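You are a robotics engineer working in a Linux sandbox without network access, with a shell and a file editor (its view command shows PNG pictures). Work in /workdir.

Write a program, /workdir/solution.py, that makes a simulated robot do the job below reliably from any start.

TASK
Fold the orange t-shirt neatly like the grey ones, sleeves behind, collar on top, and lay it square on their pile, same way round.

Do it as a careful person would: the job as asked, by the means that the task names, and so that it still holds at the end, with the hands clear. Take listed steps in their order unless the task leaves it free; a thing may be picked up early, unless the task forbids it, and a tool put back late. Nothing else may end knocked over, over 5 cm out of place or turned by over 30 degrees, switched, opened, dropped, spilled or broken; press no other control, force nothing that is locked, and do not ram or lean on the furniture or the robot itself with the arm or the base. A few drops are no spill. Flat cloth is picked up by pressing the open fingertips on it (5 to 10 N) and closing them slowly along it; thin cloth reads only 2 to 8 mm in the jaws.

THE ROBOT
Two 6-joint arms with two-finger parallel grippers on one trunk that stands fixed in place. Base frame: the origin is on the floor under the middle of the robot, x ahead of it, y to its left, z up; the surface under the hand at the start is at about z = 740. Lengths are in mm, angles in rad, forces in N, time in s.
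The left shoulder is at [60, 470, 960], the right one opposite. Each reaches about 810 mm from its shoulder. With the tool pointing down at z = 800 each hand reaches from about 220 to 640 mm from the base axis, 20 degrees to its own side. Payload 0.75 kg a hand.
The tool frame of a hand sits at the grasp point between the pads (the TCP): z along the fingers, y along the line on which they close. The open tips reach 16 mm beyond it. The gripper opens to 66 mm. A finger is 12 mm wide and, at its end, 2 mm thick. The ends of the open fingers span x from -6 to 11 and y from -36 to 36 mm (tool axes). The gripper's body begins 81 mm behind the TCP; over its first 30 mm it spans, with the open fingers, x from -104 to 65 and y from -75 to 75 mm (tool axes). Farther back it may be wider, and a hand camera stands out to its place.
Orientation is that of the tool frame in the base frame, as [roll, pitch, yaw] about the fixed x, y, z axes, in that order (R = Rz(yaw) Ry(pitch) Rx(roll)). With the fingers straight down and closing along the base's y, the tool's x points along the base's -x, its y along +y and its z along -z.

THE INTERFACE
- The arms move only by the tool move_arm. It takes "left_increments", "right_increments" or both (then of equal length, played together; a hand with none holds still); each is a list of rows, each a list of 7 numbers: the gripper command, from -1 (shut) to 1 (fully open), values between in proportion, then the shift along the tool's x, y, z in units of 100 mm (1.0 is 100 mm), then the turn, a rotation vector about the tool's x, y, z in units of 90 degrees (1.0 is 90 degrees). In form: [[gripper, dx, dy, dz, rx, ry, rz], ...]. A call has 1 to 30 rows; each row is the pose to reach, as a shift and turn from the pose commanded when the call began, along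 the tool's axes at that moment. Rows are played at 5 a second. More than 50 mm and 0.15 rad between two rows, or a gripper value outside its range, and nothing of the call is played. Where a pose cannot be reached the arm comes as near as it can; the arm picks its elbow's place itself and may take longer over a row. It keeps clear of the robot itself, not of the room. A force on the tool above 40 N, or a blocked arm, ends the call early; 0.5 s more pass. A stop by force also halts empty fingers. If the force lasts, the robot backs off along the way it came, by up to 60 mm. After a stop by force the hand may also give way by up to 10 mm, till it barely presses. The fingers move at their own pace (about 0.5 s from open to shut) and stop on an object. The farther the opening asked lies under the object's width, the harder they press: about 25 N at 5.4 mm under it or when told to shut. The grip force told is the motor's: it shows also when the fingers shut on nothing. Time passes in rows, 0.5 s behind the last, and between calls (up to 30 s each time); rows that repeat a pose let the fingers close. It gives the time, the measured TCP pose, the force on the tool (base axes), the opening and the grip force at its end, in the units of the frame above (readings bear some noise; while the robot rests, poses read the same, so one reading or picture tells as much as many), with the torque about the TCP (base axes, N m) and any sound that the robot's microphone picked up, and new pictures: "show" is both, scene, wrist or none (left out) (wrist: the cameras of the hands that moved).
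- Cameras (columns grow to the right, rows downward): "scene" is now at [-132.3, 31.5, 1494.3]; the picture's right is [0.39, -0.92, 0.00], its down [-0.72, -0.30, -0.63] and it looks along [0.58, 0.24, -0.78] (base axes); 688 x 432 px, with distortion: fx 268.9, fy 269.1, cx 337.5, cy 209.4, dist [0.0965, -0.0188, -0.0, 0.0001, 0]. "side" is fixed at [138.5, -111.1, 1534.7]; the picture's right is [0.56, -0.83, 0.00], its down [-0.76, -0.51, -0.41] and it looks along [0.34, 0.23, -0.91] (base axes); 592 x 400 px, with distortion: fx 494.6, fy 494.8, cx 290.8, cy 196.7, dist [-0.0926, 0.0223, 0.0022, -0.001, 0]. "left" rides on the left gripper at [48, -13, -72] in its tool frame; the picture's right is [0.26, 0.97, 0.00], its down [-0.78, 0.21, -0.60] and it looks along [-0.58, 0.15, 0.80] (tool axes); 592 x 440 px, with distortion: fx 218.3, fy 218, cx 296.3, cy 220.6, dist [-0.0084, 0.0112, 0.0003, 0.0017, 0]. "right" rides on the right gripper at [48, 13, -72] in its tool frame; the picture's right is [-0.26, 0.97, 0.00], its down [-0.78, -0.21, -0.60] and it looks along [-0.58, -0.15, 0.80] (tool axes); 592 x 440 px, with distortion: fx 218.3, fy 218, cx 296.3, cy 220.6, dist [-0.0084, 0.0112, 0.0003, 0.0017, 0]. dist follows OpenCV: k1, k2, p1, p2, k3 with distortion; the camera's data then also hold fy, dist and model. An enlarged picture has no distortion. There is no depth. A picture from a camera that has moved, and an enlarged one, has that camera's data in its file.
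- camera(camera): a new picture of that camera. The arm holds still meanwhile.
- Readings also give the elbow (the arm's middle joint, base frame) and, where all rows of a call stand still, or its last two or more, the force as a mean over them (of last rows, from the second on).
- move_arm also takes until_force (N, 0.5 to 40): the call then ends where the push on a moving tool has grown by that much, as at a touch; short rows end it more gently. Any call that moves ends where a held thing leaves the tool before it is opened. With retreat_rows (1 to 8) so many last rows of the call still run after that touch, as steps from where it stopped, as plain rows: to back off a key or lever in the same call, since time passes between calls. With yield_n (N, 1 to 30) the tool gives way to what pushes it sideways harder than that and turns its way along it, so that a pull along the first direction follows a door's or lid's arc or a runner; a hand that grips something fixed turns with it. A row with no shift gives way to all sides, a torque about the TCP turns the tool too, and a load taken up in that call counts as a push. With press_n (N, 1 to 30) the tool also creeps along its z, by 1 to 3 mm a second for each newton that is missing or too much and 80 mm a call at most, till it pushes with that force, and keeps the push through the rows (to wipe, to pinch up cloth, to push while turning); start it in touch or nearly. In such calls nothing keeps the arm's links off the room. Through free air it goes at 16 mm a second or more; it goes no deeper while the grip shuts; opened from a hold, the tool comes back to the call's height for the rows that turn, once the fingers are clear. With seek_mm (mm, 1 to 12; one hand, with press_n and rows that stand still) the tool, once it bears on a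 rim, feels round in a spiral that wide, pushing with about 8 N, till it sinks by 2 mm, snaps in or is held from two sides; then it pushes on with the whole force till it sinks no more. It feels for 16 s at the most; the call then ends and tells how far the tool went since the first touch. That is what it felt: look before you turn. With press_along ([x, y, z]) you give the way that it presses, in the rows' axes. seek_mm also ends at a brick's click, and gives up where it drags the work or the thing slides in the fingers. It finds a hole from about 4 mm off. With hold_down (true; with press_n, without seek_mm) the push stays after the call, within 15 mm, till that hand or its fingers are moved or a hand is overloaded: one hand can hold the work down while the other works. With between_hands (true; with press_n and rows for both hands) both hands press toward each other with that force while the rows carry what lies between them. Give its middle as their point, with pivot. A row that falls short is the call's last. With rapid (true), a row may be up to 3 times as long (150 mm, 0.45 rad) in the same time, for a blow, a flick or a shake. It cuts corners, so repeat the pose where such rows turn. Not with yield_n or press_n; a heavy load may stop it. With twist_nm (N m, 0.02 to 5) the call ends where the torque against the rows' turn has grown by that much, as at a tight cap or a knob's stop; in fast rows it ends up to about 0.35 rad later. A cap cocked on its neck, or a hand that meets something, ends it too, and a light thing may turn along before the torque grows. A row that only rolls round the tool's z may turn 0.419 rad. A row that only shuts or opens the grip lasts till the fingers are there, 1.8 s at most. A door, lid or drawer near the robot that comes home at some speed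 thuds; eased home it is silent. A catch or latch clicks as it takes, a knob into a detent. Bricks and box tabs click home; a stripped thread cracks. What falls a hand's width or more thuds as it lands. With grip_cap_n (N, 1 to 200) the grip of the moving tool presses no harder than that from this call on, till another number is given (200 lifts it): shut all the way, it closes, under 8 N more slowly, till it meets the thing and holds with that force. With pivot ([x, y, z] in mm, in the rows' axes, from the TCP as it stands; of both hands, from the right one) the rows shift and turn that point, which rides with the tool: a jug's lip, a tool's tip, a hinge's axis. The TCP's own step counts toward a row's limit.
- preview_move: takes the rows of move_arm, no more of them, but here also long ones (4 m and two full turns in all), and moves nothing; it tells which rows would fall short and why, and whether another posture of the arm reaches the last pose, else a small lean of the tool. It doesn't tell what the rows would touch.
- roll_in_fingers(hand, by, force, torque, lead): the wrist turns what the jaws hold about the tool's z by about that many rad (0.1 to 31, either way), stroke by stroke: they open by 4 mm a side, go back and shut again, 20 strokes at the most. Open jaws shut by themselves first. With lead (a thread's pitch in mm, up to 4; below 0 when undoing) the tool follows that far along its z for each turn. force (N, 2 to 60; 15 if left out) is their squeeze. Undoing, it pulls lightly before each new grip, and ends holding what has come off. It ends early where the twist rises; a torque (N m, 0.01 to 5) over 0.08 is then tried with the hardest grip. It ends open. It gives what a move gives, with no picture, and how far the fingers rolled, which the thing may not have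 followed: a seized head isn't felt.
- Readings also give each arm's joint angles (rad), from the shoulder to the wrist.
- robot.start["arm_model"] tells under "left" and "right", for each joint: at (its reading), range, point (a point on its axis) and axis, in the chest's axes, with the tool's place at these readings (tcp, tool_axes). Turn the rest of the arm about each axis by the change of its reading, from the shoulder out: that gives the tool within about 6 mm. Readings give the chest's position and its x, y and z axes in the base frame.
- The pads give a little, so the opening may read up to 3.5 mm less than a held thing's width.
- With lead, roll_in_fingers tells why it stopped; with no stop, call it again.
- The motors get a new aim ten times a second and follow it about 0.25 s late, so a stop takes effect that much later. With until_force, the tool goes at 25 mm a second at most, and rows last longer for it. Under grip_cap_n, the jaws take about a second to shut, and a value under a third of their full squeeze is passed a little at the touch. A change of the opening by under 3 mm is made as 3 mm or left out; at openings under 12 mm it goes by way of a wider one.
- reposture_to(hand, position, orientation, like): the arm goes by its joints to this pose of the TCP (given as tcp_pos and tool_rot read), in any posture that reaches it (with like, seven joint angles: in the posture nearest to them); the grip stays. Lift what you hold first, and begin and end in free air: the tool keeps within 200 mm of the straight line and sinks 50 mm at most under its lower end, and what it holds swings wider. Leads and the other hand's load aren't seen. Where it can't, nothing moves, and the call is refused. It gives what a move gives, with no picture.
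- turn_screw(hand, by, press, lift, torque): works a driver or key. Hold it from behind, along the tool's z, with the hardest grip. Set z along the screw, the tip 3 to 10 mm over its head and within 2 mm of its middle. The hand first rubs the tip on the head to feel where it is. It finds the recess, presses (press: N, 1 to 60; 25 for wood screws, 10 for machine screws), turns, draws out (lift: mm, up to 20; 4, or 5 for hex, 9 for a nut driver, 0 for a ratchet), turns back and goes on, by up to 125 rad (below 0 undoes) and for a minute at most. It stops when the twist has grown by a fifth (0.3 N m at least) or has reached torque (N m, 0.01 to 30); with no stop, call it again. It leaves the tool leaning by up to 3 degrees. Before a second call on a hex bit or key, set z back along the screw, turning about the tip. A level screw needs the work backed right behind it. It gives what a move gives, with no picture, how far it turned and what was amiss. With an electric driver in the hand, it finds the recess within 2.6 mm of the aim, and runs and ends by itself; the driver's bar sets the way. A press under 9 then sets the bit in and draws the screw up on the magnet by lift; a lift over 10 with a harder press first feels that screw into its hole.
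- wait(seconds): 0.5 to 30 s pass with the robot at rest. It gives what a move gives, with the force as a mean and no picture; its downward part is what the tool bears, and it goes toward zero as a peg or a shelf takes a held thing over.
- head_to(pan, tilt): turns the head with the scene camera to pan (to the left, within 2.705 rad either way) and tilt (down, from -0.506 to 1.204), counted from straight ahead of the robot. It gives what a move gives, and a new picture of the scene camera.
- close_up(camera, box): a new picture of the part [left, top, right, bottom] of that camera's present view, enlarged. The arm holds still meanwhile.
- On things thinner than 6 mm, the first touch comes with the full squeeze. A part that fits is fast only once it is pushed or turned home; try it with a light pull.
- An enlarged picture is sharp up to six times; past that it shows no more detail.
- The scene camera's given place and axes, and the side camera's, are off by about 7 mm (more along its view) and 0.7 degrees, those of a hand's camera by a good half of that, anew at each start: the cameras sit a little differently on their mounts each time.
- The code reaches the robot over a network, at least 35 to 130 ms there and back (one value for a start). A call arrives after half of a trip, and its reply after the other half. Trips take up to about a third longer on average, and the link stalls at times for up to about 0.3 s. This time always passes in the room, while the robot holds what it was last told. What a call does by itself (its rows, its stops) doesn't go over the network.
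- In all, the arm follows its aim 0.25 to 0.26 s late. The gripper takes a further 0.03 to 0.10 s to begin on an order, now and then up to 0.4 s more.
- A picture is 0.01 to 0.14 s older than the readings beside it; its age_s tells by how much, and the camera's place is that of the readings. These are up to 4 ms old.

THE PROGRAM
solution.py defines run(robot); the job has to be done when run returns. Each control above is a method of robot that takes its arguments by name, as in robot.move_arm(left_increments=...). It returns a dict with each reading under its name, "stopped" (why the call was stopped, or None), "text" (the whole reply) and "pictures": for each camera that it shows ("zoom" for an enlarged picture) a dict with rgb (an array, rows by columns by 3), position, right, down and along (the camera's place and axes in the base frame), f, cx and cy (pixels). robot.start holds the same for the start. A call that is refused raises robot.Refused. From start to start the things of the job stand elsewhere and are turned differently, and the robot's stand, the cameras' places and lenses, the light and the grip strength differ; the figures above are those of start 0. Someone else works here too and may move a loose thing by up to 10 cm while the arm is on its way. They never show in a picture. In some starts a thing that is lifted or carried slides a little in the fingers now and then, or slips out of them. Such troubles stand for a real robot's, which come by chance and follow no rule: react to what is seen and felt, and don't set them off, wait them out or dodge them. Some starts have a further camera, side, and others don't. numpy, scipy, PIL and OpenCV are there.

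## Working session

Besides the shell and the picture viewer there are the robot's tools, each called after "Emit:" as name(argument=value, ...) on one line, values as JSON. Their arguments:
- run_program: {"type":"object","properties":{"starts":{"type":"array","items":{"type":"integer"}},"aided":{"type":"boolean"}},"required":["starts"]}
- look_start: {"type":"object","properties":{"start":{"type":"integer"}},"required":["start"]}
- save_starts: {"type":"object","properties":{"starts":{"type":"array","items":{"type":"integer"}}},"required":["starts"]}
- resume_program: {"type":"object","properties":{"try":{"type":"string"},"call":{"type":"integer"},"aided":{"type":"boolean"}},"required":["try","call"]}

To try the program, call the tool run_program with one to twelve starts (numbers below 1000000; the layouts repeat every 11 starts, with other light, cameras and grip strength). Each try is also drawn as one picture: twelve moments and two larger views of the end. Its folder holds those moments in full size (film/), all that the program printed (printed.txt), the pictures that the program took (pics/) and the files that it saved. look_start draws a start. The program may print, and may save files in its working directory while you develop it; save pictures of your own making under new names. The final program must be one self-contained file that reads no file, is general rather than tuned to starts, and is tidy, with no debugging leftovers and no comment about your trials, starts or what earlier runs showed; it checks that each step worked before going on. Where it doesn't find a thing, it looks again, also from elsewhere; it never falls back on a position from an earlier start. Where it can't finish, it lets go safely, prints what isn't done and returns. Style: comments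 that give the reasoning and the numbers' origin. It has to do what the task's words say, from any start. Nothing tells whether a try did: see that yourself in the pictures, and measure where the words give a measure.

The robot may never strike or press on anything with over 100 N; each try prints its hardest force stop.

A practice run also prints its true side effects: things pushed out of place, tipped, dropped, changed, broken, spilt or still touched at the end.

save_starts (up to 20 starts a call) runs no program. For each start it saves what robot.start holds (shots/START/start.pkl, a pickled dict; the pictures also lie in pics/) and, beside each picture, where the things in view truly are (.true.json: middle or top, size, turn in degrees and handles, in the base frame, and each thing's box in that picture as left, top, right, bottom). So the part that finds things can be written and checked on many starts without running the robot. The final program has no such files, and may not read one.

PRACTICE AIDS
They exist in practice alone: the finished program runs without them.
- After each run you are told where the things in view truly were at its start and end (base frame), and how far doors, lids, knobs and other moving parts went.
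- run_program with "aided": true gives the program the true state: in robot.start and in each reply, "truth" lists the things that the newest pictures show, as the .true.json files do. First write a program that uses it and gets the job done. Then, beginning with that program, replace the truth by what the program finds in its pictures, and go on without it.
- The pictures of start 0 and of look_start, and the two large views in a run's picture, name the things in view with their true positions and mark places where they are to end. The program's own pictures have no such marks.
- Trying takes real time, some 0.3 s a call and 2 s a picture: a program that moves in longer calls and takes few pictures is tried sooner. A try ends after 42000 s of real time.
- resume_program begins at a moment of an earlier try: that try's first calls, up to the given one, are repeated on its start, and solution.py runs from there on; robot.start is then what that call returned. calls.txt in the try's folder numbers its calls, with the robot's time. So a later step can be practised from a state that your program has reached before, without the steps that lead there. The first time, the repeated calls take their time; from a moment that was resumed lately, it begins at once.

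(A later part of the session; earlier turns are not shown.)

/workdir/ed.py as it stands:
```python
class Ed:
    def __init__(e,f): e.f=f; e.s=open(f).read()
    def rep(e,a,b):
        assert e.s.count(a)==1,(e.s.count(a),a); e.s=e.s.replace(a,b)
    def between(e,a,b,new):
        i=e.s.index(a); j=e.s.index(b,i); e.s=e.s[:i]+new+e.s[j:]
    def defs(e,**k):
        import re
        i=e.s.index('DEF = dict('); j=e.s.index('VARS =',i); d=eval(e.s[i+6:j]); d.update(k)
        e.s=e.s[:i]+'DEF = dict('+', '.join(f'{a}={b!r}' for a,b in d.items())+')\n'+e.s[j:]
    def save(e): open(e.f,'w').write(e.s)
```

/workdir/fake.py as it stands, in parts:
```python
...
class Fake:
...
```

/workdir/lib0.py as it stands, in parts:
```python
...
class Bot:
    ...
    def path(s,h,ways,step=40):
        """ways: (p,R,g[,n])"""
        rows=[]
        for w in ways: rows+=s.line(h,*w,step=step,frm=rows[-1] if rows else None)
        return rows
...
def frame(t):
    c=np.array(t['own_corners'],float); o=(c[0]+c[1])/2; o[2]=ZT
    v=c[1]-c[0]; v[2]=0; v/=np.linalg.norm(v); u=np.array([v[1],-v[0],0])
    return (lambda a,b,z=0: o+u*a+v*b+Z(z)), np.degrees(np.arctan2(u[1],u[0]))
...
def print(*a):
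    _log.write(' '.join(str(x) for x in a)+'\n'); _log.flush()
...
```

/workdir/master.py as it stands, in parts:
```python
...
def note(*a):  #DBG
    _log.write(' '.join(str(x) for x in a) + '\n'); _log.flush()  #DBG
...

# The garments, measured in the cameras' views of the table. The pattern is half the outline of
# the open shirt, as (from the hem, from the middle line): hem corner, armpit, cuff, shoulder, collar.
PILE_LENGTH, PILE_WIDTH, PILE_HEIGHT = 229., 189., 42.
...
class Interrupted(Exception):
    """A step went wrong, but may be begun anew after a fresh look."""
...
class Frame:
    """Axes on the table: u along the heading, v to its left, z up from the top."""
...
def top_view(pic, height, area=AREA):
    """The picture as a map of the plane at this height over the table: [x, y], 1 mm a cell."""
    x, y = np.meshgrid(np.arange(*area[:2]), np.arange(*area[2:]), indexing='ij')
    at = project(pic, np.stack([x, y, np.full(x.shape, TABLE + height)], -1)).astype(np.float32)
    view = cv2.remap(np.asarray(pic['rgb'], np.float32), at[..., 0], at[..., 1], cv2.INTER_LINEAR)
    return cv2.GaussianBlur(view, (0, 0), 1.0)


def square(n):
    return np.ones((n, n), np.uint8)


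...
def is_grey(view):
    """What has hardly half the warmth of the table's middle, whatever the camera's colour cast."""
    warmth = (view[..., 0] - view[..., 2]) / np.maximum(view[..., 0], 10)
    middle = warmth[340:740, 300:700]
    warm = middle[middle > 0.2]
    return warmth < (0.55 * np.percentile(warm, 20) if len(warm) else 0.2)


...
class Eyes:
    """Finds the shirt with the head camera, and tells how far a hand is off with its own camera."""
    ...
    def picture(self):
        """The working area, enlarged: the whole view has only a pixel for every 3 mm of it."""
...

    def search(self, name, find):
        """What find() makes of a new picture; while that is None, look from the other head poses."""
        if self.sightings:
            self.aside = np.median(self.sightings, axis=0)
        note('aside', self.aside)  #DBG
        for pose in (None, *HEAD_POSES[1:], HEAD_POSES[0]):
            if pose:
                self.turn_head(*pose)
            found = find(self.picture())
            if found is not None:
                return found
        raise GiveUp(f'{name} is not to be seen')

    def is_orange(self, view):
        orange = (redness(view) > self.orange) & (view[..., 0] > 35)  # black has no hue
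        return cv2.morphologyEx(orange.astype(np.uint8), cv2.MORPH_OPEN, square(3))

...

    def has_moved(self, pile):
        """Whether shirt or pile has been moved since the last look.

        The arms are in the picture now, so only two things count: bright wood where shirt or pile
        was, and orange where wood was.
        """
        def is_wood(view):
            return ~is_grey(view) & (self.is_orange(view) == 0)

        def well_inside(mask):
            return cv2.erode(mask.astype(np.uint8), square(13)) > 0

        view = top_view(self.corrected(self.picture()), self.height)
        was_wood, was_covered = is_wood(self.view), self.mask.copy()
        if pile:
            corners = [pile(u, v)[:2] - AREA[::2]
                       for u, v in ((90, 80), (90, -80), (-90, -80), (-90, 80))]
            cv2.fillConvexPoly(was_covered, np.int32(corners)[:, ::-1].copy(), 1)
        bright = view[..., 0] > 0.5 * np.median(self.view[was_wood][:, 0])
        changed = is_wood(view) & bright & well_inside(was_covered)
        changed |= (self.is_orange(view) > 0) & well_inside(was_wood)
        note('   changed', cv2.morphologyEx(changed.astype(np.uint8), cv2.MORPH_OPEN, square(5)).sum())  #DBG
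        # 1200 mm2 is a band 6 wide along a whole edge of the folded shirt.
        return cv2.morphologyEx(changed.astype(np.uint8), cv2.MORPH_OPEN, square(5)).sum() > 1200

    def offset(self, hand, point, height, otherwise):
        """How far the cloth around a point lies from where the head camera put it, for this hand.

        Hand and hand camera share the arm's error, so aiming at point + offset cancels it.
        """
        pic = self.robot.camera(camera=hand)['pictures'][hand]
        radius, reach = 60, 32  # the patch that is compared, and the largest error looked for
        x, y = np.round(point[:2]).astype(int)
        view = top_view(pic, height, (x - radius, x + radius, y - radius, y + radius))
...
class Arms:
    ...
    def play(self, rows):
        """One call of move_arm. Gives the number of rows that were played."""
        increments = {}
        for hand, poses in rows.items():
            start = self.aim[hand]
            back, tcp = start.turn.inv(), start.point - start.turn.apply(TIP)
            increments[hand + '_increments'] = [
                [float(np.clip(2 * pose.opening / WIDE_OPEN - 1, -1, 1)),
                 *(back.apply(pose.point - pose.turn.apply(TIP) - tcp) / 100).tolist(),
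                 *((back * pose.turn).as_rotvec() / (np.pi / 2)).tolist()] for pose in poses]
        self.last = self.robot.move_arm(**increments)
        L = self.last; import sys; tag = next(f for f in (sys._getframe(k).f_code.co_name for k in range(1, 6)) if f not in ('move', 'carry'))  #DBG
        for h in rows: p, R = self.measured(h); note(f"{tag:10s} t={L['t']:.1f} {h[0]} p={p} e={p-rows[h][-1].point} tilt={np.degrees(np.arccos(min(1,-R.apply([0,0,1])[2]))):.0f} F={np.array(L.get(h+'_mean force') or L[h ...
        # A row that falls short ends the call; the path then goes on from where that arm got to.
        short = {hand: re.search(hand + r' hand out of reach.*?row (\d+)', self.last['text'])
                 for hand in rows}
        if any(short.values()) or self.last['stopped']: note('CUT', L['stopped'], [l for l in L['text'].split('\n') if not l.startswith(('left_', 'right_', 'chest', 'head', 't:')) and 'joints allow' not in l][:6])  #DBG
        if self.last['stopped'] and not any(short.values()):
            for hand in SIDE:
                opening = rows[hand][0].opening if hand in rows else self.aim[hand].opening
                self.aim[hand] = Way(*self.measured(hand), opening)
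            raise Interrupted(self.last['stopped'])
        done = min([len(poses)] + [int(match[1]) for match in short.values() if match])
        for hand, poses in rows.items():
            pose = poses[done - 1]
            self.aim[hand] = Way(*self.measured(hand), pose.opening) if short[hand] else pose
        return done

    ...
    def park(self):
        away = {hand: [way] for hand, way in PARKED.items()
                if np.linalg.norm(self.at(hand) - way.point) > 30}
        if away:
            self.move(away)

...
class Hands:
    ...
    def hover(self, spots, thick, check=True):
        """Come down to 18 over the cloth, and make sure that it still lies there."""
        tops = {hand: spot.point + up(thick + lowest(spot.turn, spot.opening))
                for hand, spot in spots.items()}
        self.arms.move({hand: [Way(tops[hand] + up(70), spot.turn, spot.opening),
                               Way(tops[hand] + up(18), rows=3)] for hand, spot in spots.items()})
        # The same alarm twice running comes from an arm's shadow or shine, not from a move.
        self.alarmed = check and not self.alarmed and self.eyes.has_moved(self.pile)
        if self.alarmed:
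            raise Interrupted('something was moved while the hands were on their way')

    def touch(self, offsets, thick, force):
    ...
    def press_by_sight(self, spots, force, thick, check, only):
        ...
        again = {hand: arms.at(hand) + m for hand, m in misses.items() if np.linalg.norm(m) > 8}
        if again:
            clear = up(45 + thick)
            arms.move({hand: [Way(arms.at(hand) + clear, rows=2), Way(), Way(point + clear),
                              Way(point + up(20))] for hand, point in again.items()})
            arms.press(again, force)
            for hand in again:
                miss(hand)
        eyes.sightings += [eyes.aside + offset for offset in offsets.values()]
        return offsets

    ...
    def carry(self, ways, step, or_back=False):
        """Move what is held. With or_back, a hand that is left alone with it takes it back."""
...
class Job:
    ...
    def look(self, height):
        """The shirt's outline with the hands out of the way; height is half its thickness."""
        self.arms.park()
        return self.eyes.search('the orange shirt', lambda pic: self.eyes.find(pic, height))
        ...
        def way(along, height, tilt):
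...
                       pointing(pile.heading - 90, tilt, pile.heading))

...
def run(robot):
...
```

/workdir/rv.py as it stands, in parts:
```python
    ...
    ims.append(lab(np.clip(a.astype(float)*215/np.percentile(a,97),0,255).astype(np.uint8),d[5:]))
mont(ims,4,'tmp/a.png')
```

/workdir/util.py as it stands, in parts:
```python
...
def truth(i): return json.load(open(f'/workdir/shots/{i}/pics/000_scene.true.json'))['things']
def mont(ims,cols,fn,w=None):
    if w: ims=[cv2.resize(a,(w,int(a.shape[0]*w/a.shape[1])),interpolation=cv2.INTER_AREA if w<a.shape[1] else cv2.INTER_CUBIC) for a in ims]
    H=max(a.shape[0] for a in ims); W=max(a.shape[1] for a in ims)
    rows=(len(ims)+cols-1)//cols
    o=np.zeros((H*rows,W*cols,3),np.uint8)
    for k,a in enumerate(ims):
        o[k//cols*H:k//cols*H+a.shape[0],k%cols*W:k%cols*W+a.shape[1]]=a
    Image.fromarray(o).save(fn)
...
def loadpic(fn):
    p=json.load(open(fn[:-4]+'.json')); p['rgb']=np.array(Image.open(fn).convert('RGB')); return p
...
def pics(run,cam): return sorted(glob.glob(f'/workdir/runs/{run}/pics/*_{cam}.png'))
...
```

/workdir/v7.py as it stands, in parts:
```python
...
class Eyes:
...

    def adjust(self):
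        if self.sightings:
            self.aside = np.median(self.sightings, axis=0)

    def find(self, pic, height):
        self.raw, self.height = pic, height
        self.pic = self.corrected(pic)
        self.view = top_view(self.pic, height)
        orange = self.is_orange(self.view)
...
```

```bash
        frame, scale = eyes.search('an open orange shirt', open_shirt)
        # A shirt that looks too large is nearer to the camera than the camera's data say.
        to_camera = np.array(eyes.pic['position']) - frame(SHIRT_LENGTH / 2 * scale, 0)
        eyes.along = to_camera * (1 / scale - 1)
        self.shirt = frame

    def lies_ready(self):
        self.shirt = fit_pattern(self.look(3), self.shirt)[0]
        # The far hand has to reach across to the hem, so begin with the side nearer the middle.
        self.first = 1 if self.shirt(170, 0)[1] < 0 else -1
        note('shirt', self.shirt, 1, self.first)  #DBG
        # The deck ends at x = 180, and a leaning gripper's body needs about 95 in front of it.
        return self.hem_distance() > 274

    def hem_distance(self):
        return self.shirt(0, self.first * HEM_CORNER[1])[0]

    def slide(self):
        """Press near both shoulders and go ahead: cloth stays flat when it is pulled."""
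        arms, shirt = self.arms, self.shirt
        travel = shirt.u * max(25, 292 - self.hem_distance())
        spots = {}
        for hand, side in SIDE.items():
            # From the shoulder outward and back, till the whole way lies in the fingertips' reach.
            for u, v in ((362, 128), (355, 160), (345, 190), (325, 215), (290, 195), (250, 140),
                         (200, 140)):
                start = shirt(u, side * v)
                if np.linalg.norm(flat(start + travel - SHOULDER[hand])) < 705:
                    break
            turn = in_reach(hand, [start + travel, start], pointing(bearing(hand, start)), spare=12)
            spots[hand] = Spot(start, turn, 50)
        self.hands.press_on(spots, 6)
        self.shirt = Frame(shirt.origin + travel, shirt.heading)
        trailing = 5 * shirt.u
        arms.move({hand: [Way(arms.at(hand) + travel + trailing), Way()] for hand in SIDE}, step=12)
        arms.rise(SIDE)

    # Step 2: the sides

    def side_is_folded(self, side):
        outline = self.look(3)
        box = fit_box(outline, self.shirt.heading)
        note('across', np.ptp(box.frame.local(outline)[:, 1]))  #DBG
        # With both sides in, nothing is left to fit the pattern to. One open hem corner would
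        # make the strip 260 wide.
        if np.ptp(box.frame.local(outline)[:, 1]) < 245:
            return True
        self.shirt, _, share = fit_pattern(outline, self.shirt, side=-self.first)
        note('shirt', self.shirt, share, 'out', (self.shirt.local(outline)[:, 1] * side).max())  #DBG
        if share < 0.4:
            raise GiveUp('the shirt no longer lies flat')
        # A folded side ends about 95 from the middle line, an open hem corner at 166.
        return (self.shirt.local(outline)[:, 1] * side).max() < 140

    def corner(self, near, out):
        """A corner of the pattern, moved out or in to where the cloth really ends."""
        beside = self.eyes.outline - near[:2]
        beside = beside[np.linalg.norm(beside, axis=1) < 45]
        return near + out * ((beside @ out[:2]).max() + 2) if len(beside) else near

    def fold_side(self, side):
        """One hand takes the hem corner and one the cuff; both carry them over the fold line."""
        arms, shirt = self.arms, self.shirt
        cuff, hem = ('left', 'right')[::side]
        corners = {hem: HEM_CORNER, cuff: CUFF_CORNER}
        # The jaws close along each corner's diagonal, which the arms can reach by leaning.
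        yaw = {hem: side * 50, cuff: -side * 19}
        depth = {hem: 37, cuff: 36}  # of a corner; a smaller tuft pulls out or stays crumpled
        grips = {}
        for hand in SIDE:
            heading = shirt.heading + yaw[hand]
            out = unit(heading + side * 90)
            edge = self.corner(shirt(corners[hand][0], side * corners[hand][1]), out)
            turn = in_reach(hand, [edge, edge - 45 * out], pointing(heading), heading, spare=10)
            grips[hand] = Grip(edge, out, turn, depth[hand])
        held = self.hands.pinch(grips)

        # First drag the shirt toward the held side. That pulls it taut, and brings the ends of
        # both arcs to the middle of the table, where both hands reach.
        drift = np.mean([offset for _, offset in held.values()], 0)
        goal = Frame(np.array([281, side * 48, 0]) - drift, side * 6)
        # The fold line is half the pile's width from the middle, less the roll of the fold at the
        # hem and plus what the sleeve pulls in. Each corner is let go just over the layers under
        # it, and its finger is drawn out inward. The hem hand leans inward to lay its corner flat.
        fold = {hem: PILE_WIDTH / 2 - 3.5, cuff: PILE_WIDTH / 2 + 4.5}
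        height = {hem: 24, cuff: 17 if side == self.first else 23}
        sweep, lean = {hem: 14, cuff: 24}, {hem: 45, cuff: 0}
        drag, arc = {}, {}
        for hand, (point, offset) in held.items():
            u, v = shirt.local(point)
            radius = side * v - fold[hand]
            toward = side * 80 if hand == hem else None
            start = goal(u, v, 18) + offset
            end = goal(u, v - side * (2 * radius + sweep[hand]), height[hand]) + offset
            heading = goal.heading + yaw[hand]
            first = in_reach(hand, start, pointing(heading), toward)
            last = in_reach(hand, end, pointing(heading, lean[hand], side * 80), toward)
            drag[hand], arc[hand] = [Way(start, first)], []
            # An arc of 0.8 of the full height keeps the flap slack, so the body is not lifted.
            for k in range(1, 13):
                angle = np.pi * k / 12
                z = 18 + (height[hand] - 18) * k / 12 + 0.8 * radius * np.sin(angle)
                point = goal(u, v - side * radius * (1 - np.cos(angle)), z) + offset
                arc[hand].append(Way(point, blend(first, last, k / 10)))
        self.shirt = goal
        self.hands.carry(drag, step=18)
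        self.hands.carry(arc, step=35, or_back=True)
        inward = -side * goal.v
        # The cuff's last leg points toward the hem, the way that the sleeve runs.
        arms.release({hem: [inward * sweep[hem] / 2] * 2,
                      cuff: [inward * sweep[cuff], (inward - goal.u) * 22]})

    # Step 3: the turn

    def is_turned(self):
        self.strip = fit_box(self.look(6), self.shirt.heading)
        note('strip', self.strip)  #DBG
        frame = self.strip.frame
        collar = frame(self.strip.length / 2, 0)
        # Within these bounds both hands reach the shoulders, and the deck is clear of them.
        return abs(abs(frame.heading) - 180) < 33 and 255 < collar[0] < 350 and abs(collar[1]) < 100

    def turn_strip(self):
        """Press on both ends of the strip and walk them round each other."""
        arms, strip = self.arms, self.strip.frame
        way = -self.first  # the hand that folded the last sleeve draws the collar end toward itself
        # 5 degrees short of a half turn, and off the middle: the hem hand's reach ends there.
        goal = Frame((497, -way * 44), way * 175)
        angle = goal.heading - strip.heading
        legs = int(np.ceil(abs(angle) / 30))
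        # One hand presses on both sleeves. The other presses on the flap that leads in the turn,
        # so that the table cannot strip it open.
        places = {hand: (130, 0) if side == way else (-110, -way * 50)
                  for hand, side in SIDE.items()}

        def lying(share):
            # The sideways move is timed so that the swinging ends keep off the pile.
            late = np.clip(2.5 * share - (1.5 if way < 0 else 0.2), 0, 1) if legs > 2 else share
            origin = strip.origin + (goal.origin - strip.origin) * [share, late, 0]
            return Frame(origin, strip.heading + angle * share)

        def pose(hand, share):
            frame, (u, v) = lying(share), places[hand]
            point = frame(u + np.sign(u) * 3 * min(1, 6 * share), v)  # 3 outward keep it taut
            # The tips turn with the cloth, else they would wind it up.
            yaw = bearing(hand, strip.origin) + angle * (share - 0.5)
            turn = pointing(yaw, 15, bearing(hand, frame.origin))
            return point, in_reach(hand, point - up(8), turn, spare=8)

        force = 9
        self.hands.press_on({hand: Spot(*pose(hand, 0), 0) for hand in SIDE}, force, thick=12)
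        for leg in range(legs):
            ways = {}
            for hand in SIDE:
                point, turn = pose(hand, leg / legs)
                trimmed = arms.at(hand) - point - up(lowest(turn, 0))
                poses = [pose(hand, (leg + k / 4) / legs) for k in range(1, 5)]
                ways[hand] = [Way(point + trimmed + up(lowest(turn, 0)), turn)
                              for point, turn in poses] + [Way(rows=2)]
            self.shirt = lying((leg + 1) / legs)
            arms.move(ways, step=22)
            if leg < legs - 1:
                arms.trim(SIDE, force, rounds=2)  # the arms sag differently in each posture
        arms.rise(SIDE)

    # Step 4: in half

    def is_halved(self):
        self.packet = fit_box(self.look(12), 0)
        note('packet', self.packet)  #DBG
        if self.packet.length > (SHIRT_LENGTH + PILE_LENGTH) / 2:
            return False
        # Twice the task's tolerance, since the outline of a thick packet is a rough measure.
        wrong = max(abs(self.packet.length - PILE_LENGTH), abs(self.packet.width - PILE_WIDTH))
        if wrong > 2 * SIZE_TOLERANCE:
            raise GiveUp('the folded shirt is not of the size of the grey ones')
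        return True

    def fold_over(self):
        """Lift the strip by its shoulders, and lay them down on its hem."""
        arms, eyes, hands = self.arms, self.eyes, self.hands
        outline = eyes.find(eyes.pic, 6)
        box = fit_box(outline, 0)
        if box.length < SHIRT_LENGTH - 60 or box.width > PILE_WIDTH + 2 * SIZE_TOLERANCE:
            raise GiveUp('the shirt no longer lies as a strip')
        # The strip's axis runs through the middles of the two ends that are to meet.
        at, inset = box.frame.local(outline), np.arange(40, 110, 8)
        shoulders = np.median(spans(at, 1, inset - box.length / 2), axis=0)
        skirt = np.median(spans(at, 1, box.length / 2 - inset), axis=0)
        between = box.length - 2 * inset.mean()
        heading = box.frame.heading + np.degrees((skirt.mean() - shoulders.mean()) / between)
        middle = box.frame(-between / 2, shoulders.mean())
        strip = Frame(middle - inset.mean() * unit(heading), heading)  # from the collar to the hem
        note('axis', strip, round(np.ptp(shoulders)), round(np.ptp(skirt)))  #DBG

        # 19 inside the edges and 42 deep, a pinch takes in the folded sleeve too. Both hands lean
        # by 28 with their bodies outward, and keep 136 apart at least, so that their cameras clear.
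        half = np.clip(np.ptp(shoulders) / 2 - 19, 68, 84)

        def hand_turn(hand, tilt):
            yaw = strip.heading - SIDE[hand] * 90
            return tilted(pointing(yaw, 28, yaw), tilt, strip.heading + 180)

        grips = {}
        for hand, side in SIDE.items():
            edge = strip(12, side * half)  # the shoulder lies 12 behind the collar's points
            turn = in_reach(hand, edge, hand_turn(hand, -5), heading - side * 90, spare=10)
            grips[hand] = Grip(edge, -strip.u, turn, 42)
        held = {hand: (*strip.local(point), offset)
                for hand, (point, offset) in hands.pinch(grips, thick=8).items()}
        grasp = np.mean([u for u, _, _ in held.values()])

        def both(*stations):
            """Stations are (along, height, tilt, over); over goes from -1 to 1 as the end flips.

            The hands move apart a little, or the collar would sag and pucker between them.
            """
            return {hand: [Way(strip(along - (u - grasp) * over,
                                     v + SIDE[hand] * SPREAD * (2 + over) / 3, height) + offset,
                               hand_turn(hand, tilt))
                           for along, height, tilt, over in stations] + [Way()]
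                    for hand, (u, v, offset) in held.items()}

        # Lifting draws the strip nearer, so that the fold ends where both hands reach. They go as
        # far back as the deck allows, and as high as half the shirt is long.
        back = (240 + 0.6 * half * abs(strip.u[1]) - strip.origin[0]) / strip.u[0]
        hands.carry(both((grasp - 12, 55, -5, -1), ((grasp + back) / 2 - 10, 137.5, 0, -1),
                         (back, 220, 0, -1)), step=22, or_back=True)

        # Aim anew at the hem as it lies now. The hand on the head camera's side of the axis may
        # hide its edge of the strip, so go by the other edge.
        at = strip.local(eyes.search('the hem', lambda pic: eyes.find(pic, 6)))
        ends = spans(at, 0, range(-40, 41, 10))
        if not len(ends):
            raise Interrupted('the hem is not where the lift should have left it')
        hem = np.median(ends[:, 1])
        free = -1 if strip.local(eyes.pic['position'])[1] > 0 else 1
        edges = (free * spans(at, 1, hem - inset)).max(1)
        aside = np.clip(free * (np.median(edges) - np.ptp(skirt) / 2), -25, 25) if len(edges) else 0
        note('lifted', strip); note('   hem', round(hem), round(aside), free, np.median(spans(at, 1, hem - inset), axis=0), 'grasp', round(grasp))  #DBG
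        heading = strip.heading + np.degrees(np.arctan2(aside, hem - inset.mean() - back))
        strip = Frame(strip(back, 0) - back * unit(heading), heading)

        # Come down, then roll the fold ahead at a height of 80: low enough to keep the sleeves in,
        # high enough not to rub the lower half. The collar ends a little beyond the hem, because
        # the upper half slips back when the packet is drawn onto the pile.
        stop = hem - grasp + OVER
        hands.carry(both((back + 5, 110, 0, 0), (back + 51, 80, 0, 0), (stop - 45, 80, TF / 2, 1),
                         (stop, 30, TF, 1)), step=24)
        self.debug('pulled')  #DBG
        arms.release({hand: [strip.u * SWF / 2] * 2 for hand in SIDE}, opening=26)

    # Step 5: behind the pile

    def is_behind_pile(self):
        eyes = self.eyes

        def pile_beside_shirt(pic):
            return None if eyes.find(pic, 12) is None else fit_pile(eyes.corrected(pic))

        self.arms.park()
        self.pile = eyes.search('the pile, or the shirt beside it,', pile_beside_shirt)
        self.hands.pile, self.packet = self.pile, fit_box(eyes.outline, 0)
        u, v = self.pile.local(self.packet.frame.origin)
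        note('shifted', self.packet, 'pile', self.pile, round(u), round(v))  #DBG
        # A finger has to fit between them. The long pull brings the packet into line by itself.
        return (PILE_LENGTH + 35 < u < PILE_LENGTH + 120 and abs(v) < 40
                and abs(self.packet.frame.heading - self.pile.heading) < 25)

    def shift(self):
        """Press the open fingertips on the packet's middle and slide it, turning it on the way."""
        arms, packet, pile = self.arms, self.packet.frame, self.pile
        behind, beside = PILE_LENGTH + 61, PILE_WIDTH + 26
        u, v = pile.local(packet.origin)
        path = [pile(behind, 0)]
        if v < -beside and u < behind - 30:  # the straight way would brush the pile's corner
            path.insert(0, pile(behind - 15, -beside))
        yaw = bearing('left', (packet.origin + path[0]) / 2)
        turn = in_reach('left', [packet.origin] + path, pointing(yaw), yaw, spare=12)
        force = 5
        self.hands.press_on({'left': Spot(packet.origin, turn, WIDE_OPEN)}, force, thick=16)
        touched = packet.local(arms.measured('left')[0])
        for k, point in enumerate(path, 1):
            angle = (pile.heading - packet.heading) * k / len(path)
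            travel = flat(Frame(point, packet.heading + angle)(*touched) - arms.measured('left')[0])
            arms.move({'left': [Way(arms.at('left') + travel, spin(angle) * turn), Way(rows=2)]},
                      step=14)
            if k < len(path):
                arms.trim(['left'], force, rounds=2)
        arms.rise(['left'])

    # Step 6: onto the pile

    def is_on_pile(self):
        if self.pile is None:
            return False
        self.packet = fit_box(self.look(PILE_HEIGHT + 12), 0)
        note('placed', self.packet, self.pile.local(self.packet.frame.origin), self.packet.frame.heading - self.pile.heading)  #DBG
        return np.abs(self.pile.local(self.packet.frame.origin)).max() < SIZE_TOLERANCE + 10

    def put_on_pile(self):
        # After a slip the packet may lie partly on the pile. Sliding it back under pressure would
        # drag the grey shirts along, so it is taken again where it is.
        if self.pile:
            u, v = self.pile.local(self.packet.frame.origin)
            if u < PILE_LENGTH - 15 and abs(v) < PILE_WIDTH / 2:
                return self.draw_onto(PILE_HEIGHT)
        self.until('bring the shirt behind the pile', self.is_behind_pile, self.shift)
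        return self.draw_onto(0)

    def draw_onto(self, level):
        """Pinch the middle of the fold, which lies at this level, and draw it over the pile."""
        frame, pile = self.packet.frame, self.pile
        # A small tuft makes small creases. The hand's camera faces away from the table's edge.
        grip = Grip(frame(-self.packet.length / 2, 0, level), -frame.u,
                    pointing(frame.heading - 90, 10, frame.heading), DY)
        point, offset = self.hands.pinch({'left': grip}, force=7, thick=18, only=frame.u,
                                         ease=4)['left']
        u, v = frame.local(point)
        note('   pinched at', u + self.packet.length / 2, v)  #DBG

        def way(along, height, tilt):
            # The stretched arm trails about 5 to the right of its aim.
            return Way(pile(along, v + 5, PILE_HEIGHT + height) + offset,
                       pointing(pile.heading - 90, tilt, pile.heading))

        # The corners hang some 40 under the pinch and the arm sags, so at 58 they just clear the
        # pile's rim. The way then comes down in a quarter ellipse. It ends 19 beyond the pinched
        # point's place, since the tuft unrolls by that much under the pull.
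        rim, high, low, end = PILE_LENGTH / 2 - 10, HY, 18, u - 19
        path = [Way(point + offset - 15 * pile.u + up(55))]
        if level:
            rim = pile.local(point)[0] - 15
        else:
            path += [way(rim + 45, high, 15), way(rim, high, 15)]
        self.hands.carry({'left': path}, step=15)
        self.hands.carry({'left': [way(rim + (end - rim) * np.sin(a), low + (high - low) * np.cos(a),
                                       15 - 20 * np.sin(a))
                                   for a in np.radians([18, 36, 54, 72, 90])]}, step=15)
        self.arms.release({'left': [-pile.u * SWY]}, opening=32)

    # Step 7: smooth

    def smooth(self):
        """Set the fingertips lightly on the shirt and spread them: in the middle, then each side.

        The creases fan out from the pinch. The two fingers push opposite ways, so they pull the
        creases open without shifting the shirt or the pile.
        """
        arms, pile = self.arms, self.pile
        middle = Frame(self.packet.frame(0, -5), pile.heading)  # seen aslant, it looks 5 too far left
        turn = pointing(pile.heading)
        # (along, from, to, height): six layers are about 20 thick, so at 9 the touch is light. At
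        # the sides the inner finger nearly stays, and the outer one ends 15 inside the edge.
        for u, start, end, height in STROKES:
            a, b = (middle(u, v, PILE_HEIGHT + height) for v in (start, end))
            arms.move({'left': [Way(a + up(70), turn, 20), Way(a + up(15), rows=2), Way(a, rows=2),
                                Way(rows=2)]})
            if arms.push('left') > 7:
                arms.trim(['left'], 4, rounds=2)
            b = b + arms.at('left') - a
            arms.move({'left': [Way(b, None, WIDE_OPEN, 5), Way(), Way(b + up(70), rows=3)]})

    def inspect(self):
        """Measure the shirt against the pile under it, and say how it lies."""
        box = fit_box(self.look(PILE_HEIGHT + 12), 0)
        note('final', box, self.pile.local(box.frame.origin), box.frame.heading - self.pile.heading)  #DBG
        # Seen aslant, the shirt's flank adds about 10 to its width, on the left.
        corners = self.pile.local([box.frame(u * box.length / 2, v)
                                   for u in (-1, 1) for v in (-box.width / 2, box.width / 2 - 10)])
        beyond = np.abs(corners) - [PILE_LENGTH / 2, PILE_WIDTH / 2]
        measure = (f'{box.length:.0f} x {box.width - 10:.0f} mm, turned by '
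                   f'{box.frame.heading - self.pile.heading:.0f} degrees, its corners from '
                   f'{beyond.min():.0f} to {beyond.max():.0f} mm beyond the edges of the pile')
        if beyond.max() > OVERHANG_TOLERANCE or beyond.min() < -SIZE_TOLERANCE:
            raise GiveUp(f'the folded shirt is on the pile, but not square on it: {measure}')
        print(f'Done. The folded shirt lies on the pile: {measure}.')


SPREAD, OVER, TF, SWF, DY, HY, SWY = 7, 17, 14, 36, 30, 58, 22  #PAR
STROKES = ((-35, 0, 0, 6), (-15, -33, -49, 9), (-15, 33, 49, 9))  #PAR
VARS = {}  #DBG
RES = {}  #DBG
def run(robot):
    _v = VARS.get(robot.start['pictures'].get('scene', {}).get('f'), RES.get('v', {})); globals().update(_v); note(_v)  #DBG
    job = Job(robot)
    if robot.start['t'] > 20:  #DBG
        eyes = job.eyes; eyes.orange = RES['orange']; eyes.aside = np.array(RES['aside']); x, y, h, scale = RES['shirt']  #DBG
        eyes.along = (np.array(eyes.whole['position']) - Frame((x, y), h)(225 * scale, 0)) * (1 / scale - 1)  #DBG
        job.arms.aim = dict(PARKED); exec(RES['from']); return  #DBG
    try:
        job.do()
    except (GiveUp, Interrupted, robot.Refused) as reason:
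        print(f'Not done: {reason}.')
        note('GIVEUP', reason)  #DBG
        try:
            job.arms.let_go()
            job.arms.park()
        except (Interrupted, robot.Refused) as trouble:
            print(f'The hands could not be taken clear: {trouble}.')
    job.debug('end', ['side'])  #DBG
E
python3 -c "import ast;ast.parse(open('master.py').read())"; grep -v '#DBG' master.py | awk 'length>100' ; cat fake.py | head -50
```

```text
# the open shirt, as (from the hem, from the middle line): hem corner, armpit, cuff, shoulder, collar.
        """What find() makes of a new picture; while that is None, look from the other head poses."""
        self.hands.carry({'left': [way(rim + (end - rim) * np.sin(a), low + (high - low) * np.cos(a),
        middle = Frame(self.packet.frame(0, -5), pile.heading)  # seen aslant, it looks 5 too far left
"""dry run of the motion code: ideal arms, canned vision"""
import sys,os,importlib,numpy as np
os.chdir('/workdir/tmp'); sys.path.insert(0,'/workdir')
from util import load,truth
from scipy.spatial.transform import Rotation as Rot
class Fake:
    class Refused(Exception): pass
    def __init__(s,i):
        s.start=load(i); s.start['truth']=truth(i); s.st=dict(s.start); s.t=0
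    def move_arm(s,**k):
        for h in('left','right'):
            rows=k.get(h+'_increments')
            if not rows: continue
            assert len(rows)<=30
            p=np.array(s.st[h+'_tcp_pos']); R=Rot.from_euler('xyz',s.st[h+'_tool_rot']); a=np.zeros(3); A=Rot.identity()
            for r in rows:
                q=np.array(r[1:4])*100; Q=Rot.from_rotvec(np.array(r[4:])*np.pi/2)
                assert np.linalg.norm(q-a)<=50 and (Q*A.inv()).magnitude()<=0.15,(h,np.linalg.norm(q-a),(Q*A.inv()).magnitude())
                a,A=q,Q
            s.st[h+'_tcp_pos']=list(p+R.apply(a)); s.st[h+'_tool_rot']=list((R*A).as_euler('xyz')); s.st[h+'_width']=max(2,(rows[-1][0]+1)*33)
            s.st[h+'_mean force']=[0,0,7.]; n=len(rows)
        s.st['t']+=n*.2+.7; s.st['stopped']=None; s.st['text']=''
        return dict(s.st)
    def head_to(s,**k): return dict(s.st)
    def camera(s,camera): return dict(s.st)
    def close_up(s,**k): return dict(s.st,pictures={'zoom':s.start['pictures']['scene']})
if __name__=='__main__':
    import v2; from v2 import *
    for i in (10,21,32,9,2):
        boxes=iter([(Frame(278,-45,0),428,185),(Frame(465,-45,0),215,185),(Frame(565,70,180),215,185),(Frame(345,90,3),215,185)])
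        def fb(C,th,T=truth(i)):
            try: return next(boxes)
            except StopIteration:
                pile=T[1]; Pc=Frame(*pile['centre'][:2],pile['yaw']+90); k=VARS[load(i)['pictures']['scene']['f']]['kind']
                g={'X':Pc(0,-189-50),'Y':Pc(229+45,0),'D':Pc(235,-195)}[k]
                return Frame(g[0]-107,g[1],Pc.th),215,185
        v2.fit_box=fb; v2.hand_offset=lambda *a:np.zeros(3)
        v2.fit_pattern=lambda C,F,side=0,scale=False:(Frame(215,-10,3) if scale else F if side else Frame(280,-10,0),1,1)
        out=[]; v2.note=lambda *a:out.append(' '.join(map(str,a)))
        r=Fake(i); v2.run(r); print(i,r.st['t'],[o for o in out if 'STRETCH' in o or 'OUT' in o])
```

```bash
cd /workdir; grep -h 'changed' runs/0[12][0-9]_start*/log.txt | awk '{print $2}' | sort -n | tail -12 | tr '\n' ' '; cat > e2.py <<'E'
from ed import Ed
e=Ed('master.py')
e.rep('''        """What find() makes of a new picture; while that is None, look from the other head poses."""
        if self.sightings:
            self.aside = np.median(self.sightings, axis=0)
        note('aside', self.aside)  #DBG
''','''        """What find() makes of a new picture. While that is None, look from other head poses."""
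''')
e.rep('''    def search(self, name, find):
''','''    def adjust(self):
        """What all sightings of the hands have in common is the head camera's own error."""
        if self.sightings:
            self.aside = np.median(self.sightings, axis=0)
        note('aside', self.aside)  #DBG

    def search(self, name, find):
''')
e.rep('''        self.arms.park()
        return self.eyes.search('the orange shirt',''','''        self.arms.park()
        self.eyes.adjust()
        return self.eyes.search('the orange shirt',''')
e.rep('''        eyes.sightings += [eyes.aside + offset for offset in offsets.values()]
''','''        if only is None:
            eyes.sightings += [eyes.aside + offset for offset in offsets.values()]
''')
e.rep('''    def has_moved(self, pile):
        """Whether shirt or pile has been moved since the last look.
''','''    def change(self, pile):
        """The area in mm2 by which shirt and pile have been moved since the last look.
''')
e.between("        note('   changed'","    def offset(",'''        return int(cv2.morphologyEx(changed.astype(np.uint8), cv2.MORPH_OPEN, square(5)).sum())

''')
e.rep('''        # The same alarm twice running comes from an arm's shadow or shine, not from a move.
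        self.alarmed = check and not self.alarmed and self.eyes.has_moved(self.pile)
        if self.alarmed:
            raise Interrupted('something was moved while the hands were on their way')
''','''        # 1200 mm2 is a band 6 wide along an edge of the folded shirt. An arm's shine can look like
        # that, and will again on the next approach; so after an alarm the limit is higher.
        area = self.eyes.change(self.pile) if check else 0
        note('   changed', area)  #DBG
        self.alarmed = area > (3000 if self.alarmed else 1200)
        if self.alarmed:
            raise Interrupted('something seems to have moved while the hands were on their way')
''')
e.rep("for k in range(1, 6))","for k in range(2, 7))")
e.rep('''# The garments, measured in the cameras' views of the table. The pattern is half the outline of
# the open shirt, as (from the hem, from the middle line): hem corner, armpit, cuff, shoulder, collar.''',
'''# The garments, measured in the cameras' views of the table. The pattern is half the open shirt's
# outline as (from the hem, from the middle line): hem corner, armpit, cuff, shoulder, collar.''')
e.rep('''        self.hands.carry({'left': [way(rim + (end - rim) * np.sin(a), low + (high - low) * np.cos(a),
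                                       15 - 20 * np.sin(a))
                                   for a in np.radians([18, 36, 54, 72, 90])]}, step=15)
''','''        path = [way(rim + (end - rim) * np.sin(a), low + (high - low) * np.cos(a),
                    15 - 20 * np.sin(a)) for a in np.radians([18, 36, 54, 72, 90])]
        self.hands.carry({'left': path}, step=15)
''')
e.rep("        middle = Frame(self.packet.frame(0, -5), pile.heading)  # seen aslant, it looks 5 too far left\n","        middle = Frame(self.packet.frame(0, -3), pile.heading)  # seen aslant, it seems farther left\n")
e.save()
E
python3 e2.py; cat > fake7.py <<'E'
"""dry run of the motion code: ideal arms, a drawn outline instead of pictures"""
import sys,os,importlib,numpy as np
os.chdir('/workdir/tmp'); sys.path.insert(0,'/workdir')
from fake import Fake
from util import truth,loadpic,pics
M=importlib.import_module(sys.argv[1])
zoom=loadpic(pics('008_start10','zoom')[0])
Fake.close_up=lambda s,**k: dict(s.st,pictures={'zoom':zoom},truth=[])
def rect(F,L,W):
    c=[(-L/2,-W/2),(L/2,-W/2),(L/2,W/2),(-L/2,W/2)]
    return np.array([F(*(np.array(a)+(np.array(b)-a)*t))[:2] for a,b in zip(c,c[1:]+c[:1]) for t in np.arange(0,1,.005)])
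def pat(F,lim=999): return np.array([F(u,min(v,lim))[:2] for u,v in M.PATTERN])
S={}
def find(s,pic,h):
    s.raw=s.pic=zoom; s.outline=S['o']; return s.outline
M.Eyes.find=find; M.Eyes.learn_colours=lambda s:None; M.Eyes.offset=lambda s,*a:np.zeros(3); M.Eyes.has_moved=M.Eyes.change=lambda *a:0
def after(name,f,before=None):
    g=getattr(M.Job,name)
    def h(s,*a):
        g(s,*a); S['o']=f(s,*a)
    setattr(M.Job,name,h)
after('slide',lambda s:pat(s.shirt))
after('fold_side',lambda s,side:np.array([s.shirt(u,side*min(side*v,92))[:2] for u,v in M.PATTERN]) if side==s.first else rect(M.Frame(s.shirt(225,0),s.shirt.heading),448,180))
after('turn_strip',lambda s:rect(M.Frame(s.shirt.origin,s.shirt.heading+4),448,180))
after('fold_over',lambda s:rect(M.Frame((440,-10),3),226,184))
after('shift',lambda s:rect(M.Frame(s.pile(290,4),5),226,184))
after('draw_onto',lambda s,*a:rect(M.Frame(s.pile(3,4),s.pile.heading+2),226,194))
mv=Fake.move_arm
def move(s,**k):
    r=mv(s,**k); print('M',*np.round(np.r_[r['left_tcp_pos'],r['right_tcp_pos']]).astype(int),*np.round(np.r_[r['left_tool_rot'][1:],r['right_tool_rot'][1:]],2),round(r['t'],1)) if len(sys.argv)>3 else 0; return r
Fake.move_arm=move
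for i in map(int,sys.argv[2].split(',')):
    T=truth(i); pile=M.Frame(T[1]['centre'],T[1]['yaw']+90); M.fit_pile=lambda p:pile
    S['o']=pat(M.Frame(np.mean(T[0]['own_corners'][:2],0),3))
    out=[]; M.note=lambda *a:out.append(' '.join(map(str,a)))
    r=Fake(i); M.run(r); print(i,round(r.st['t']),[o[:90] for o in out if any(k in o for k in('CUT','grasp','GIVEUP','INTERR'))])
E
python3 fake7.py master 194,195 v > tmp/n.txt; python3 fake7.py v7 194,195 v > tmp/o.txt; diff tmp/o.txt tmp/n.txt | cut -c1-170 | head -70
```

```text
740 741 773 796 843 965 1068 1239 1244 1271 3609 3643 34,54c34,61
< M 234 81 976 259 -73 976 0.49 1.73 0.49 -1.41 95.2
< M 668 159 783 688 -16 773 0.85 1.47 0.57 -0.37 101.9
< M 668 159 783 699 -8 757 0.85 1.47 -0.49 -0.3 105.0
< M 697 165 781 723 -8 783 0.91 1.11 0.77 -0.96 111.7
< M 681 217 915 764 -28 797 0.91 1.11 -0.75 -1.33 117.6
< M 332 540 1016 332 -440 1016 0.0 3.14 0.0 -3.14 121.3
< M 438 -9 794 332 -440 1016 0.3 2.46 0.0 -3.14 125.4
< M 438 -9 760 332 -440 1016 0.3 2.46 0.0 -3.14 127.1
< M 626 180 760 332 -440 1016 0.3 2.46 0.0 -3.14 132.2
< M 630 396 760 332 -440 1016 0.3 2.46 0.0 -3.14 136.5
< M 590 401 860 332 -440 1016 0.3 2.46 0.0 -3.14 138.0
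< M 332 540 1016 332 -440 1016 0.0 3.14 0.0 -3.14 140.3
< M 525 386 798 332 -440 1016 0.0 1.66 0.0 -3.14 143.8
< M 525 386 764 332 -440 1016 0.0 1.66 0.0 -3.14 145.5
< M 559 389 805 332 -440 1016 0.0 1.66 0.0 -3.14 148.6
< M 442 387 860 332 -440 1016 0.0 1.62 0.0 -3.14 151.3
< M 251 377 817 332 -440 1016 0.0 1.62 0.0 -3.14 155.4
< M 230 376 978 332 -440 1016 0.0 1.62 0.0 -3.14 158.1
< M 333 540 1016 332 -440 1016 0.0 3.14 0.0 -3.14 161.0
< M 333 379 992 332 -440 1016 0.44 3.14 0.0 -3.14 162.5
< 194 162 ['   hem 448 0 [-90.  90.] grasp 54 0']
---
> M 234 82 976 259 -73 976 0.49 1.73 0.49 -1.41 95.2
> M 666 159 784 686 -18 771 0.77 1.55 0.52 -0.37 101.9
> M 666 159 784 698 -9 756 0.77 1.55 -0.5 -0.35 105.0
> M 699 167 782 724 -10 782 0.86 1.27 0.74 -0.91 111.7
> M 683 214 921 770 -23 796 0.86 1.27 -0.7 -1.35 117.6
> M 332 540 1016 332 -440 1016 0.0 -3.14 0.0 -3.14 121.1
> M 438 -9 794 332 -440 1016 0.3 2.46 0.0 -3.14 125.2
> M 438 -9 760 332 -440 1016 0.3 2.46 0.0 -3.14 126.9
> M 626 180 760 332 -440 1016 0.3 2.46 0.0 -3.14 132.0
> M 630 396 760 332 -440 1016 0.3 2.46 0.0 -3.14 136.3
> M 590 401 860 332 -440 1016 0.3 2.46 0.0 -3.14 137.8
> M 332 540 1016 332 -440 1016 0.0 -3.14 0.0 -3.14 140.1
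> M 520 386 797 332 -440 1016 0.0 1.66 0.0 -3.14 143.6
> M 520 386 763 332 -440 1016 0.0 1.66 0.0 -3.14 145.3
> M 549 388 805 332 -440 1016 0.0 1.66 0.0 -3.14 148.4
> M 442 387 856 332 -440 1016 0.0 1.62 0.0 -3.14 151.1
> M 241 376 817 332 -440 1016 0.0 1.62 0.0 -3.14 155.4
> M 226 375 978 332 -440 1016 0.0 1.62 0.0 -3.14 158.1
> M 332 540 1016 332 -440 1016 0.0 -3.14 0.0 -3.14 161.0
> M 313 378 805 332 -440 1016 0.0 -3.09 0.0 -3.14 163.9
> M 313 378 875 332 -440 1016 0.0 -3.09 0.0 -3.14 166.4
> M 334 347 808 332 -440 1016 0.0 -3.09 0.0 -3.14 168.5
> M 335 331 878 332 -440 1016 0.0 -3.09 0.0 -3.14 171.0
> M 331 412 808 332 -440 1016 0.0 -3.09 0.0 -3.14 173.3
> M 330 428 878 332 -440 1016 0.0 -3.09 0.0 -3.14 175.8
> M 332 540 1016 332 -440 1016 0.0 -3.14 0.0 -3.14 177.3
> Done. The folded shirt lies on the pile: 226 x 184 mm, turned by 2 degrees, its corners from -8 to 5 mm beyond the edges of the pile.
> 194 177 ['   hem 448 0 -1 [-90.  90.] grasp 54']
88,105c95,112
< M 234 81 976 259 -73 976 0.49 1.73 0.49 -1.41 95.0
< M 668 159 783 688 -16 773 0.85 1.47 0.57 -0.37 101.7
< M 668 159 783 699 -8 757 0.85 1.47 -0.49 -0.3 104.8
< M 697 165 781 723 -8 783 0.91 1.11 0.77 -0.96 111.5
< M 681 217 915 764 -28 797 0.91 1.11 -0.75 -1.33 117.4
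< M 333 540 1016 332 -440 1016 0.0 3.14 0.0 3.14 121.1
< M 438 -8 794 332 -440 1016 0.33 2.46 0.0 3.14 125.2
< M 438 -8 761 332 -440 1016 0.33 2.46 0.0 3.14 126.9
< M 632 178 761 332 -440 1016 0.33 2.47 0.0 3.14 132.0
< M 632 394 761 332 -440 1016 0.33 2.48 0.0 3.14 136.3
< M 592 399 861 332 -440 1016 0.33 2.48 0.0 3.14 137.8
< M 333 540 1016 332 -440 1016 0.0 3.14 0.0 3.14 140.1
< M 527 384 798 332 -440 1016 0.0 1.66 0.0 3.14 143.6
< M 527 384 764 332 -440 1016 0.0 1.66 0.0 3.14 145.3
< M 562 387 805 332 -440 1016 0.0 1.66 0.0 3.14 148.4
< M 445 381 860 332 -440 1016 0.0 1.64 0.0 3.14 151.1
< M 254 368 817 332 -440 1016 0.0 1.64 0.0 3.14 155.2
< M 233 367 978 332 -440 1016 0.0 1.64 0.0 3.14 157.9
```

```bash
cd /workdir; grep -n -E 'changed (3609|3643|12[0-9][0-9])' runs/0*/log.txt; for f in $(grep -l -E 'changed (3609|3643)' runs/0*/log.txt); do echo $f; grep -v TRUTH $f | grep -B6 -A10 -E 'changed (3609|3643)' | cut -c1-140; done | head -60
```

```text
runs/017_start155/log.txt:22:   changed 1239
runs/017_start155/log.txt:42:   changed 1244
runs/017_start155/log.txt:62:   changed 1271
runs/020_start174/log.txt:50:   changed 3609
runs/022_start182/log.txt:51:   changed 3643
runs/020_start174/log.txt
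shirt F(289,67,1.9) 0.9945887445887446 out 250.59228119504334
   corner left [1.7 1.5 0. ]
   corner right [-1.6  4.3  0. ]
above    t=21.2 l p=[306.2 -86.6 758.7] e=[ 1.9  3.2 -1.8] tilt=9 F=[-3.6 10.3  2.1] w=50.7 ff=0.2
above    t=21.2 r p=[ 633.  -164.7  765.2] e=[-0.2 -0.9  3.1] tilt=21 F=[-5.6 -3.4  1.8] w=50.7 ff=0.1
ZOOM
   changed 3609
INTERRUPTED fold a side in something was moved while the hands were on their way
letgo    t=22.8 l p=[306.2 -86.5 758.7] e=[ 1.9  3.2 -7.8] tilt=9 F=[-2.1  4.9 -0.2] w=50.7 ff=0.1
letgo    t=22.8 r p=[ 631.8 -164.7  765.1] e=[-1.4 -0.9 -2.9] tilt=20 F=[-9.2 -5.4  0.4] w=50.7 ff=0.1
rise     t=24.2 l p=[290.5 -49.2 851.3] e=[  2.3   3.8 -15.2] tilt=9 F=[ 4.3 -9.7 -1.3] w=50.7 ff=0.1
rise     t=24.2 r p=[ 598.  -184.2  855.8] e=[  0.1  -1.5 -12.2] tilt=20 F=[10.   4.8 -0.2] w=50.7 ff=0.0
park     t=27.8 l p=[328.4 537.7 996.5] e=[-1.6 -2.3 -3.5] tilt=1 F=[-3.9 -1.3 -3.2] w=63.8 ff=0.1
park     t=27.8 r p=[ 332.6 -437.4  998.5] e=[ 2.6  2.6 -1.5] tilt=1 F=[5.2 1.7 0. ] w=63.7 ff=0.2
aside [0. 0. 0.]
ZOOM
shirt F(289,67,1.8) 0.9945828819068255 out 250.58846761911204
runs/022_start182/log.txt
shirt F(304,85,-4.2) 0.9819148936170212 out 246.35105906186072
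   corner left [2.5 1.8 0. ]
   corner right [-2.1  8.1  0. ]
above    t=22.2 l p=[306.6 -68.3 759.2] e=[ 2.9  3.9 -0.6] tilt=5 F=[-0.7  1.5  1.8] w=51.7 ff=0.0
above    t=22.2 r p=[ 623.5 -174.8  767.1] e=[2.  2.4 5.5] tilt=18 F=[-0.7  0.   1.2] w=50.0 ff=0.0
ZOOM
   changed 3643
INTERRUPTED fold a side in something was moved while the hands were on their way
letgo    t=23.6 l p=[306.2 -66.9 758.8] e=[ 2.5  5.2 -7. ] tilt=4 F=[-3.3  7.5  0.1] w=51.7 ff=0.1
letgo    t=23.6 r p=[ 620.8 -176.   761.9] e=[-0.7  1.2 -5.7] tilt=18 F=[6.5 3.8 0.1] w=50.0 ff=0.1
rise     t=25.0 l p=[290.6 -32.  849.5] e=[  3.3   3.7 -16.3] tilt=4 F=[  5.1 -10.3  -1.1] w=51.7 ff=0.1
rise     t=25.0 r p=[ 587.2 -195.1  858.2] e=[ 1.1  0.6 -9.5] tilt=17 F=[ 8.6  4.8 -1.1] w=50.0 ff=0.1
park     t=28.4 l p=[328.6 539.8 999.4] e=[-1.4 -0.2 -0.6] tilt=1 F=[-4.1 -1.  -1.8] w=64.8 ff=0.0
park     t=28.4 r p=[ 332.3 -438.8  998.1] e=[ 2.3  1.2 -1.9] tilt=1 F=[3.6 0.6 0.7] w=65.2 ff=0.0
aside [0. 0. 0.]
ZOOM
shirt F(304,86,-4.2) 0.9787007454739084 out 246.30059840237556
```

```bash
cd /workdir; cat > t2.py <<'E'
import os,sys,re
from util import *
os.chdir('tmp'); sys.path.insert(0,'/workdir')
import master as M
os.chdir('..')
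ims=[]
for r in ('020_start174','022_start182','017_start155'):
    L=open(f'runs/{r}/log.txt').read().split('\n'); Z=pics(r,'zoom'); i=-1; k=None
    for l in L:
        if l.startswith('ZOOM'): i+=1
        if 'changed' in l and int(l.split()[1])>1200: k=i; break
    e=M.Eyes.__new__(M.Eyes); e.along=e.aside=np.zeros(3); e.orange=float([l for l in L if l.startswith('colours')][0].split()[-1])
    e.find(loadpic(Z[k-1]),3); v=M.top_view(loadpic(Z[k]),3)
    wood=lambda v:~M.is_grey(v)&(e.is_orange(v)==0); ins=lambda m:cv2.erode(m.astype(np.uint8),M.square(13))>0
    ww=wood(e.view); b=v[...,0]>0.5*np.median(e.view[ww][:,0])
    c1=wood(v)&b&ins(e.mask); c2=(e.is_orange(v)>0)&ins(ww)
    a=v.copy(); a[c1]=(0,0,255); a[c2]=(0,255,0); print(r,c1.sum(),c2.sum())
    ims+=[x.astype(np.uint8)[::-1,::-1] for x in (v,a)]
mont(ims,2,'tmp/a.png',760)
E
python3 t2.py
```

```text
020_start174 659 3831
022_start182 583 4018Traceback (most recent call last):
  File "/workdir/t2.py", line 12, in <module>
    e=M.Eyes.__new__(M.Eyes); e.along=e.aside=np.zeros(3); e.orange=float([l for l in L if l.startswith('colours')][0].split()[-1])
                                                                          ~~~~~~~~~~~~~~~~~~~~~~~~~~~~~~~~~~~~~~~~~^^^
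IndexError: list index out of range
```

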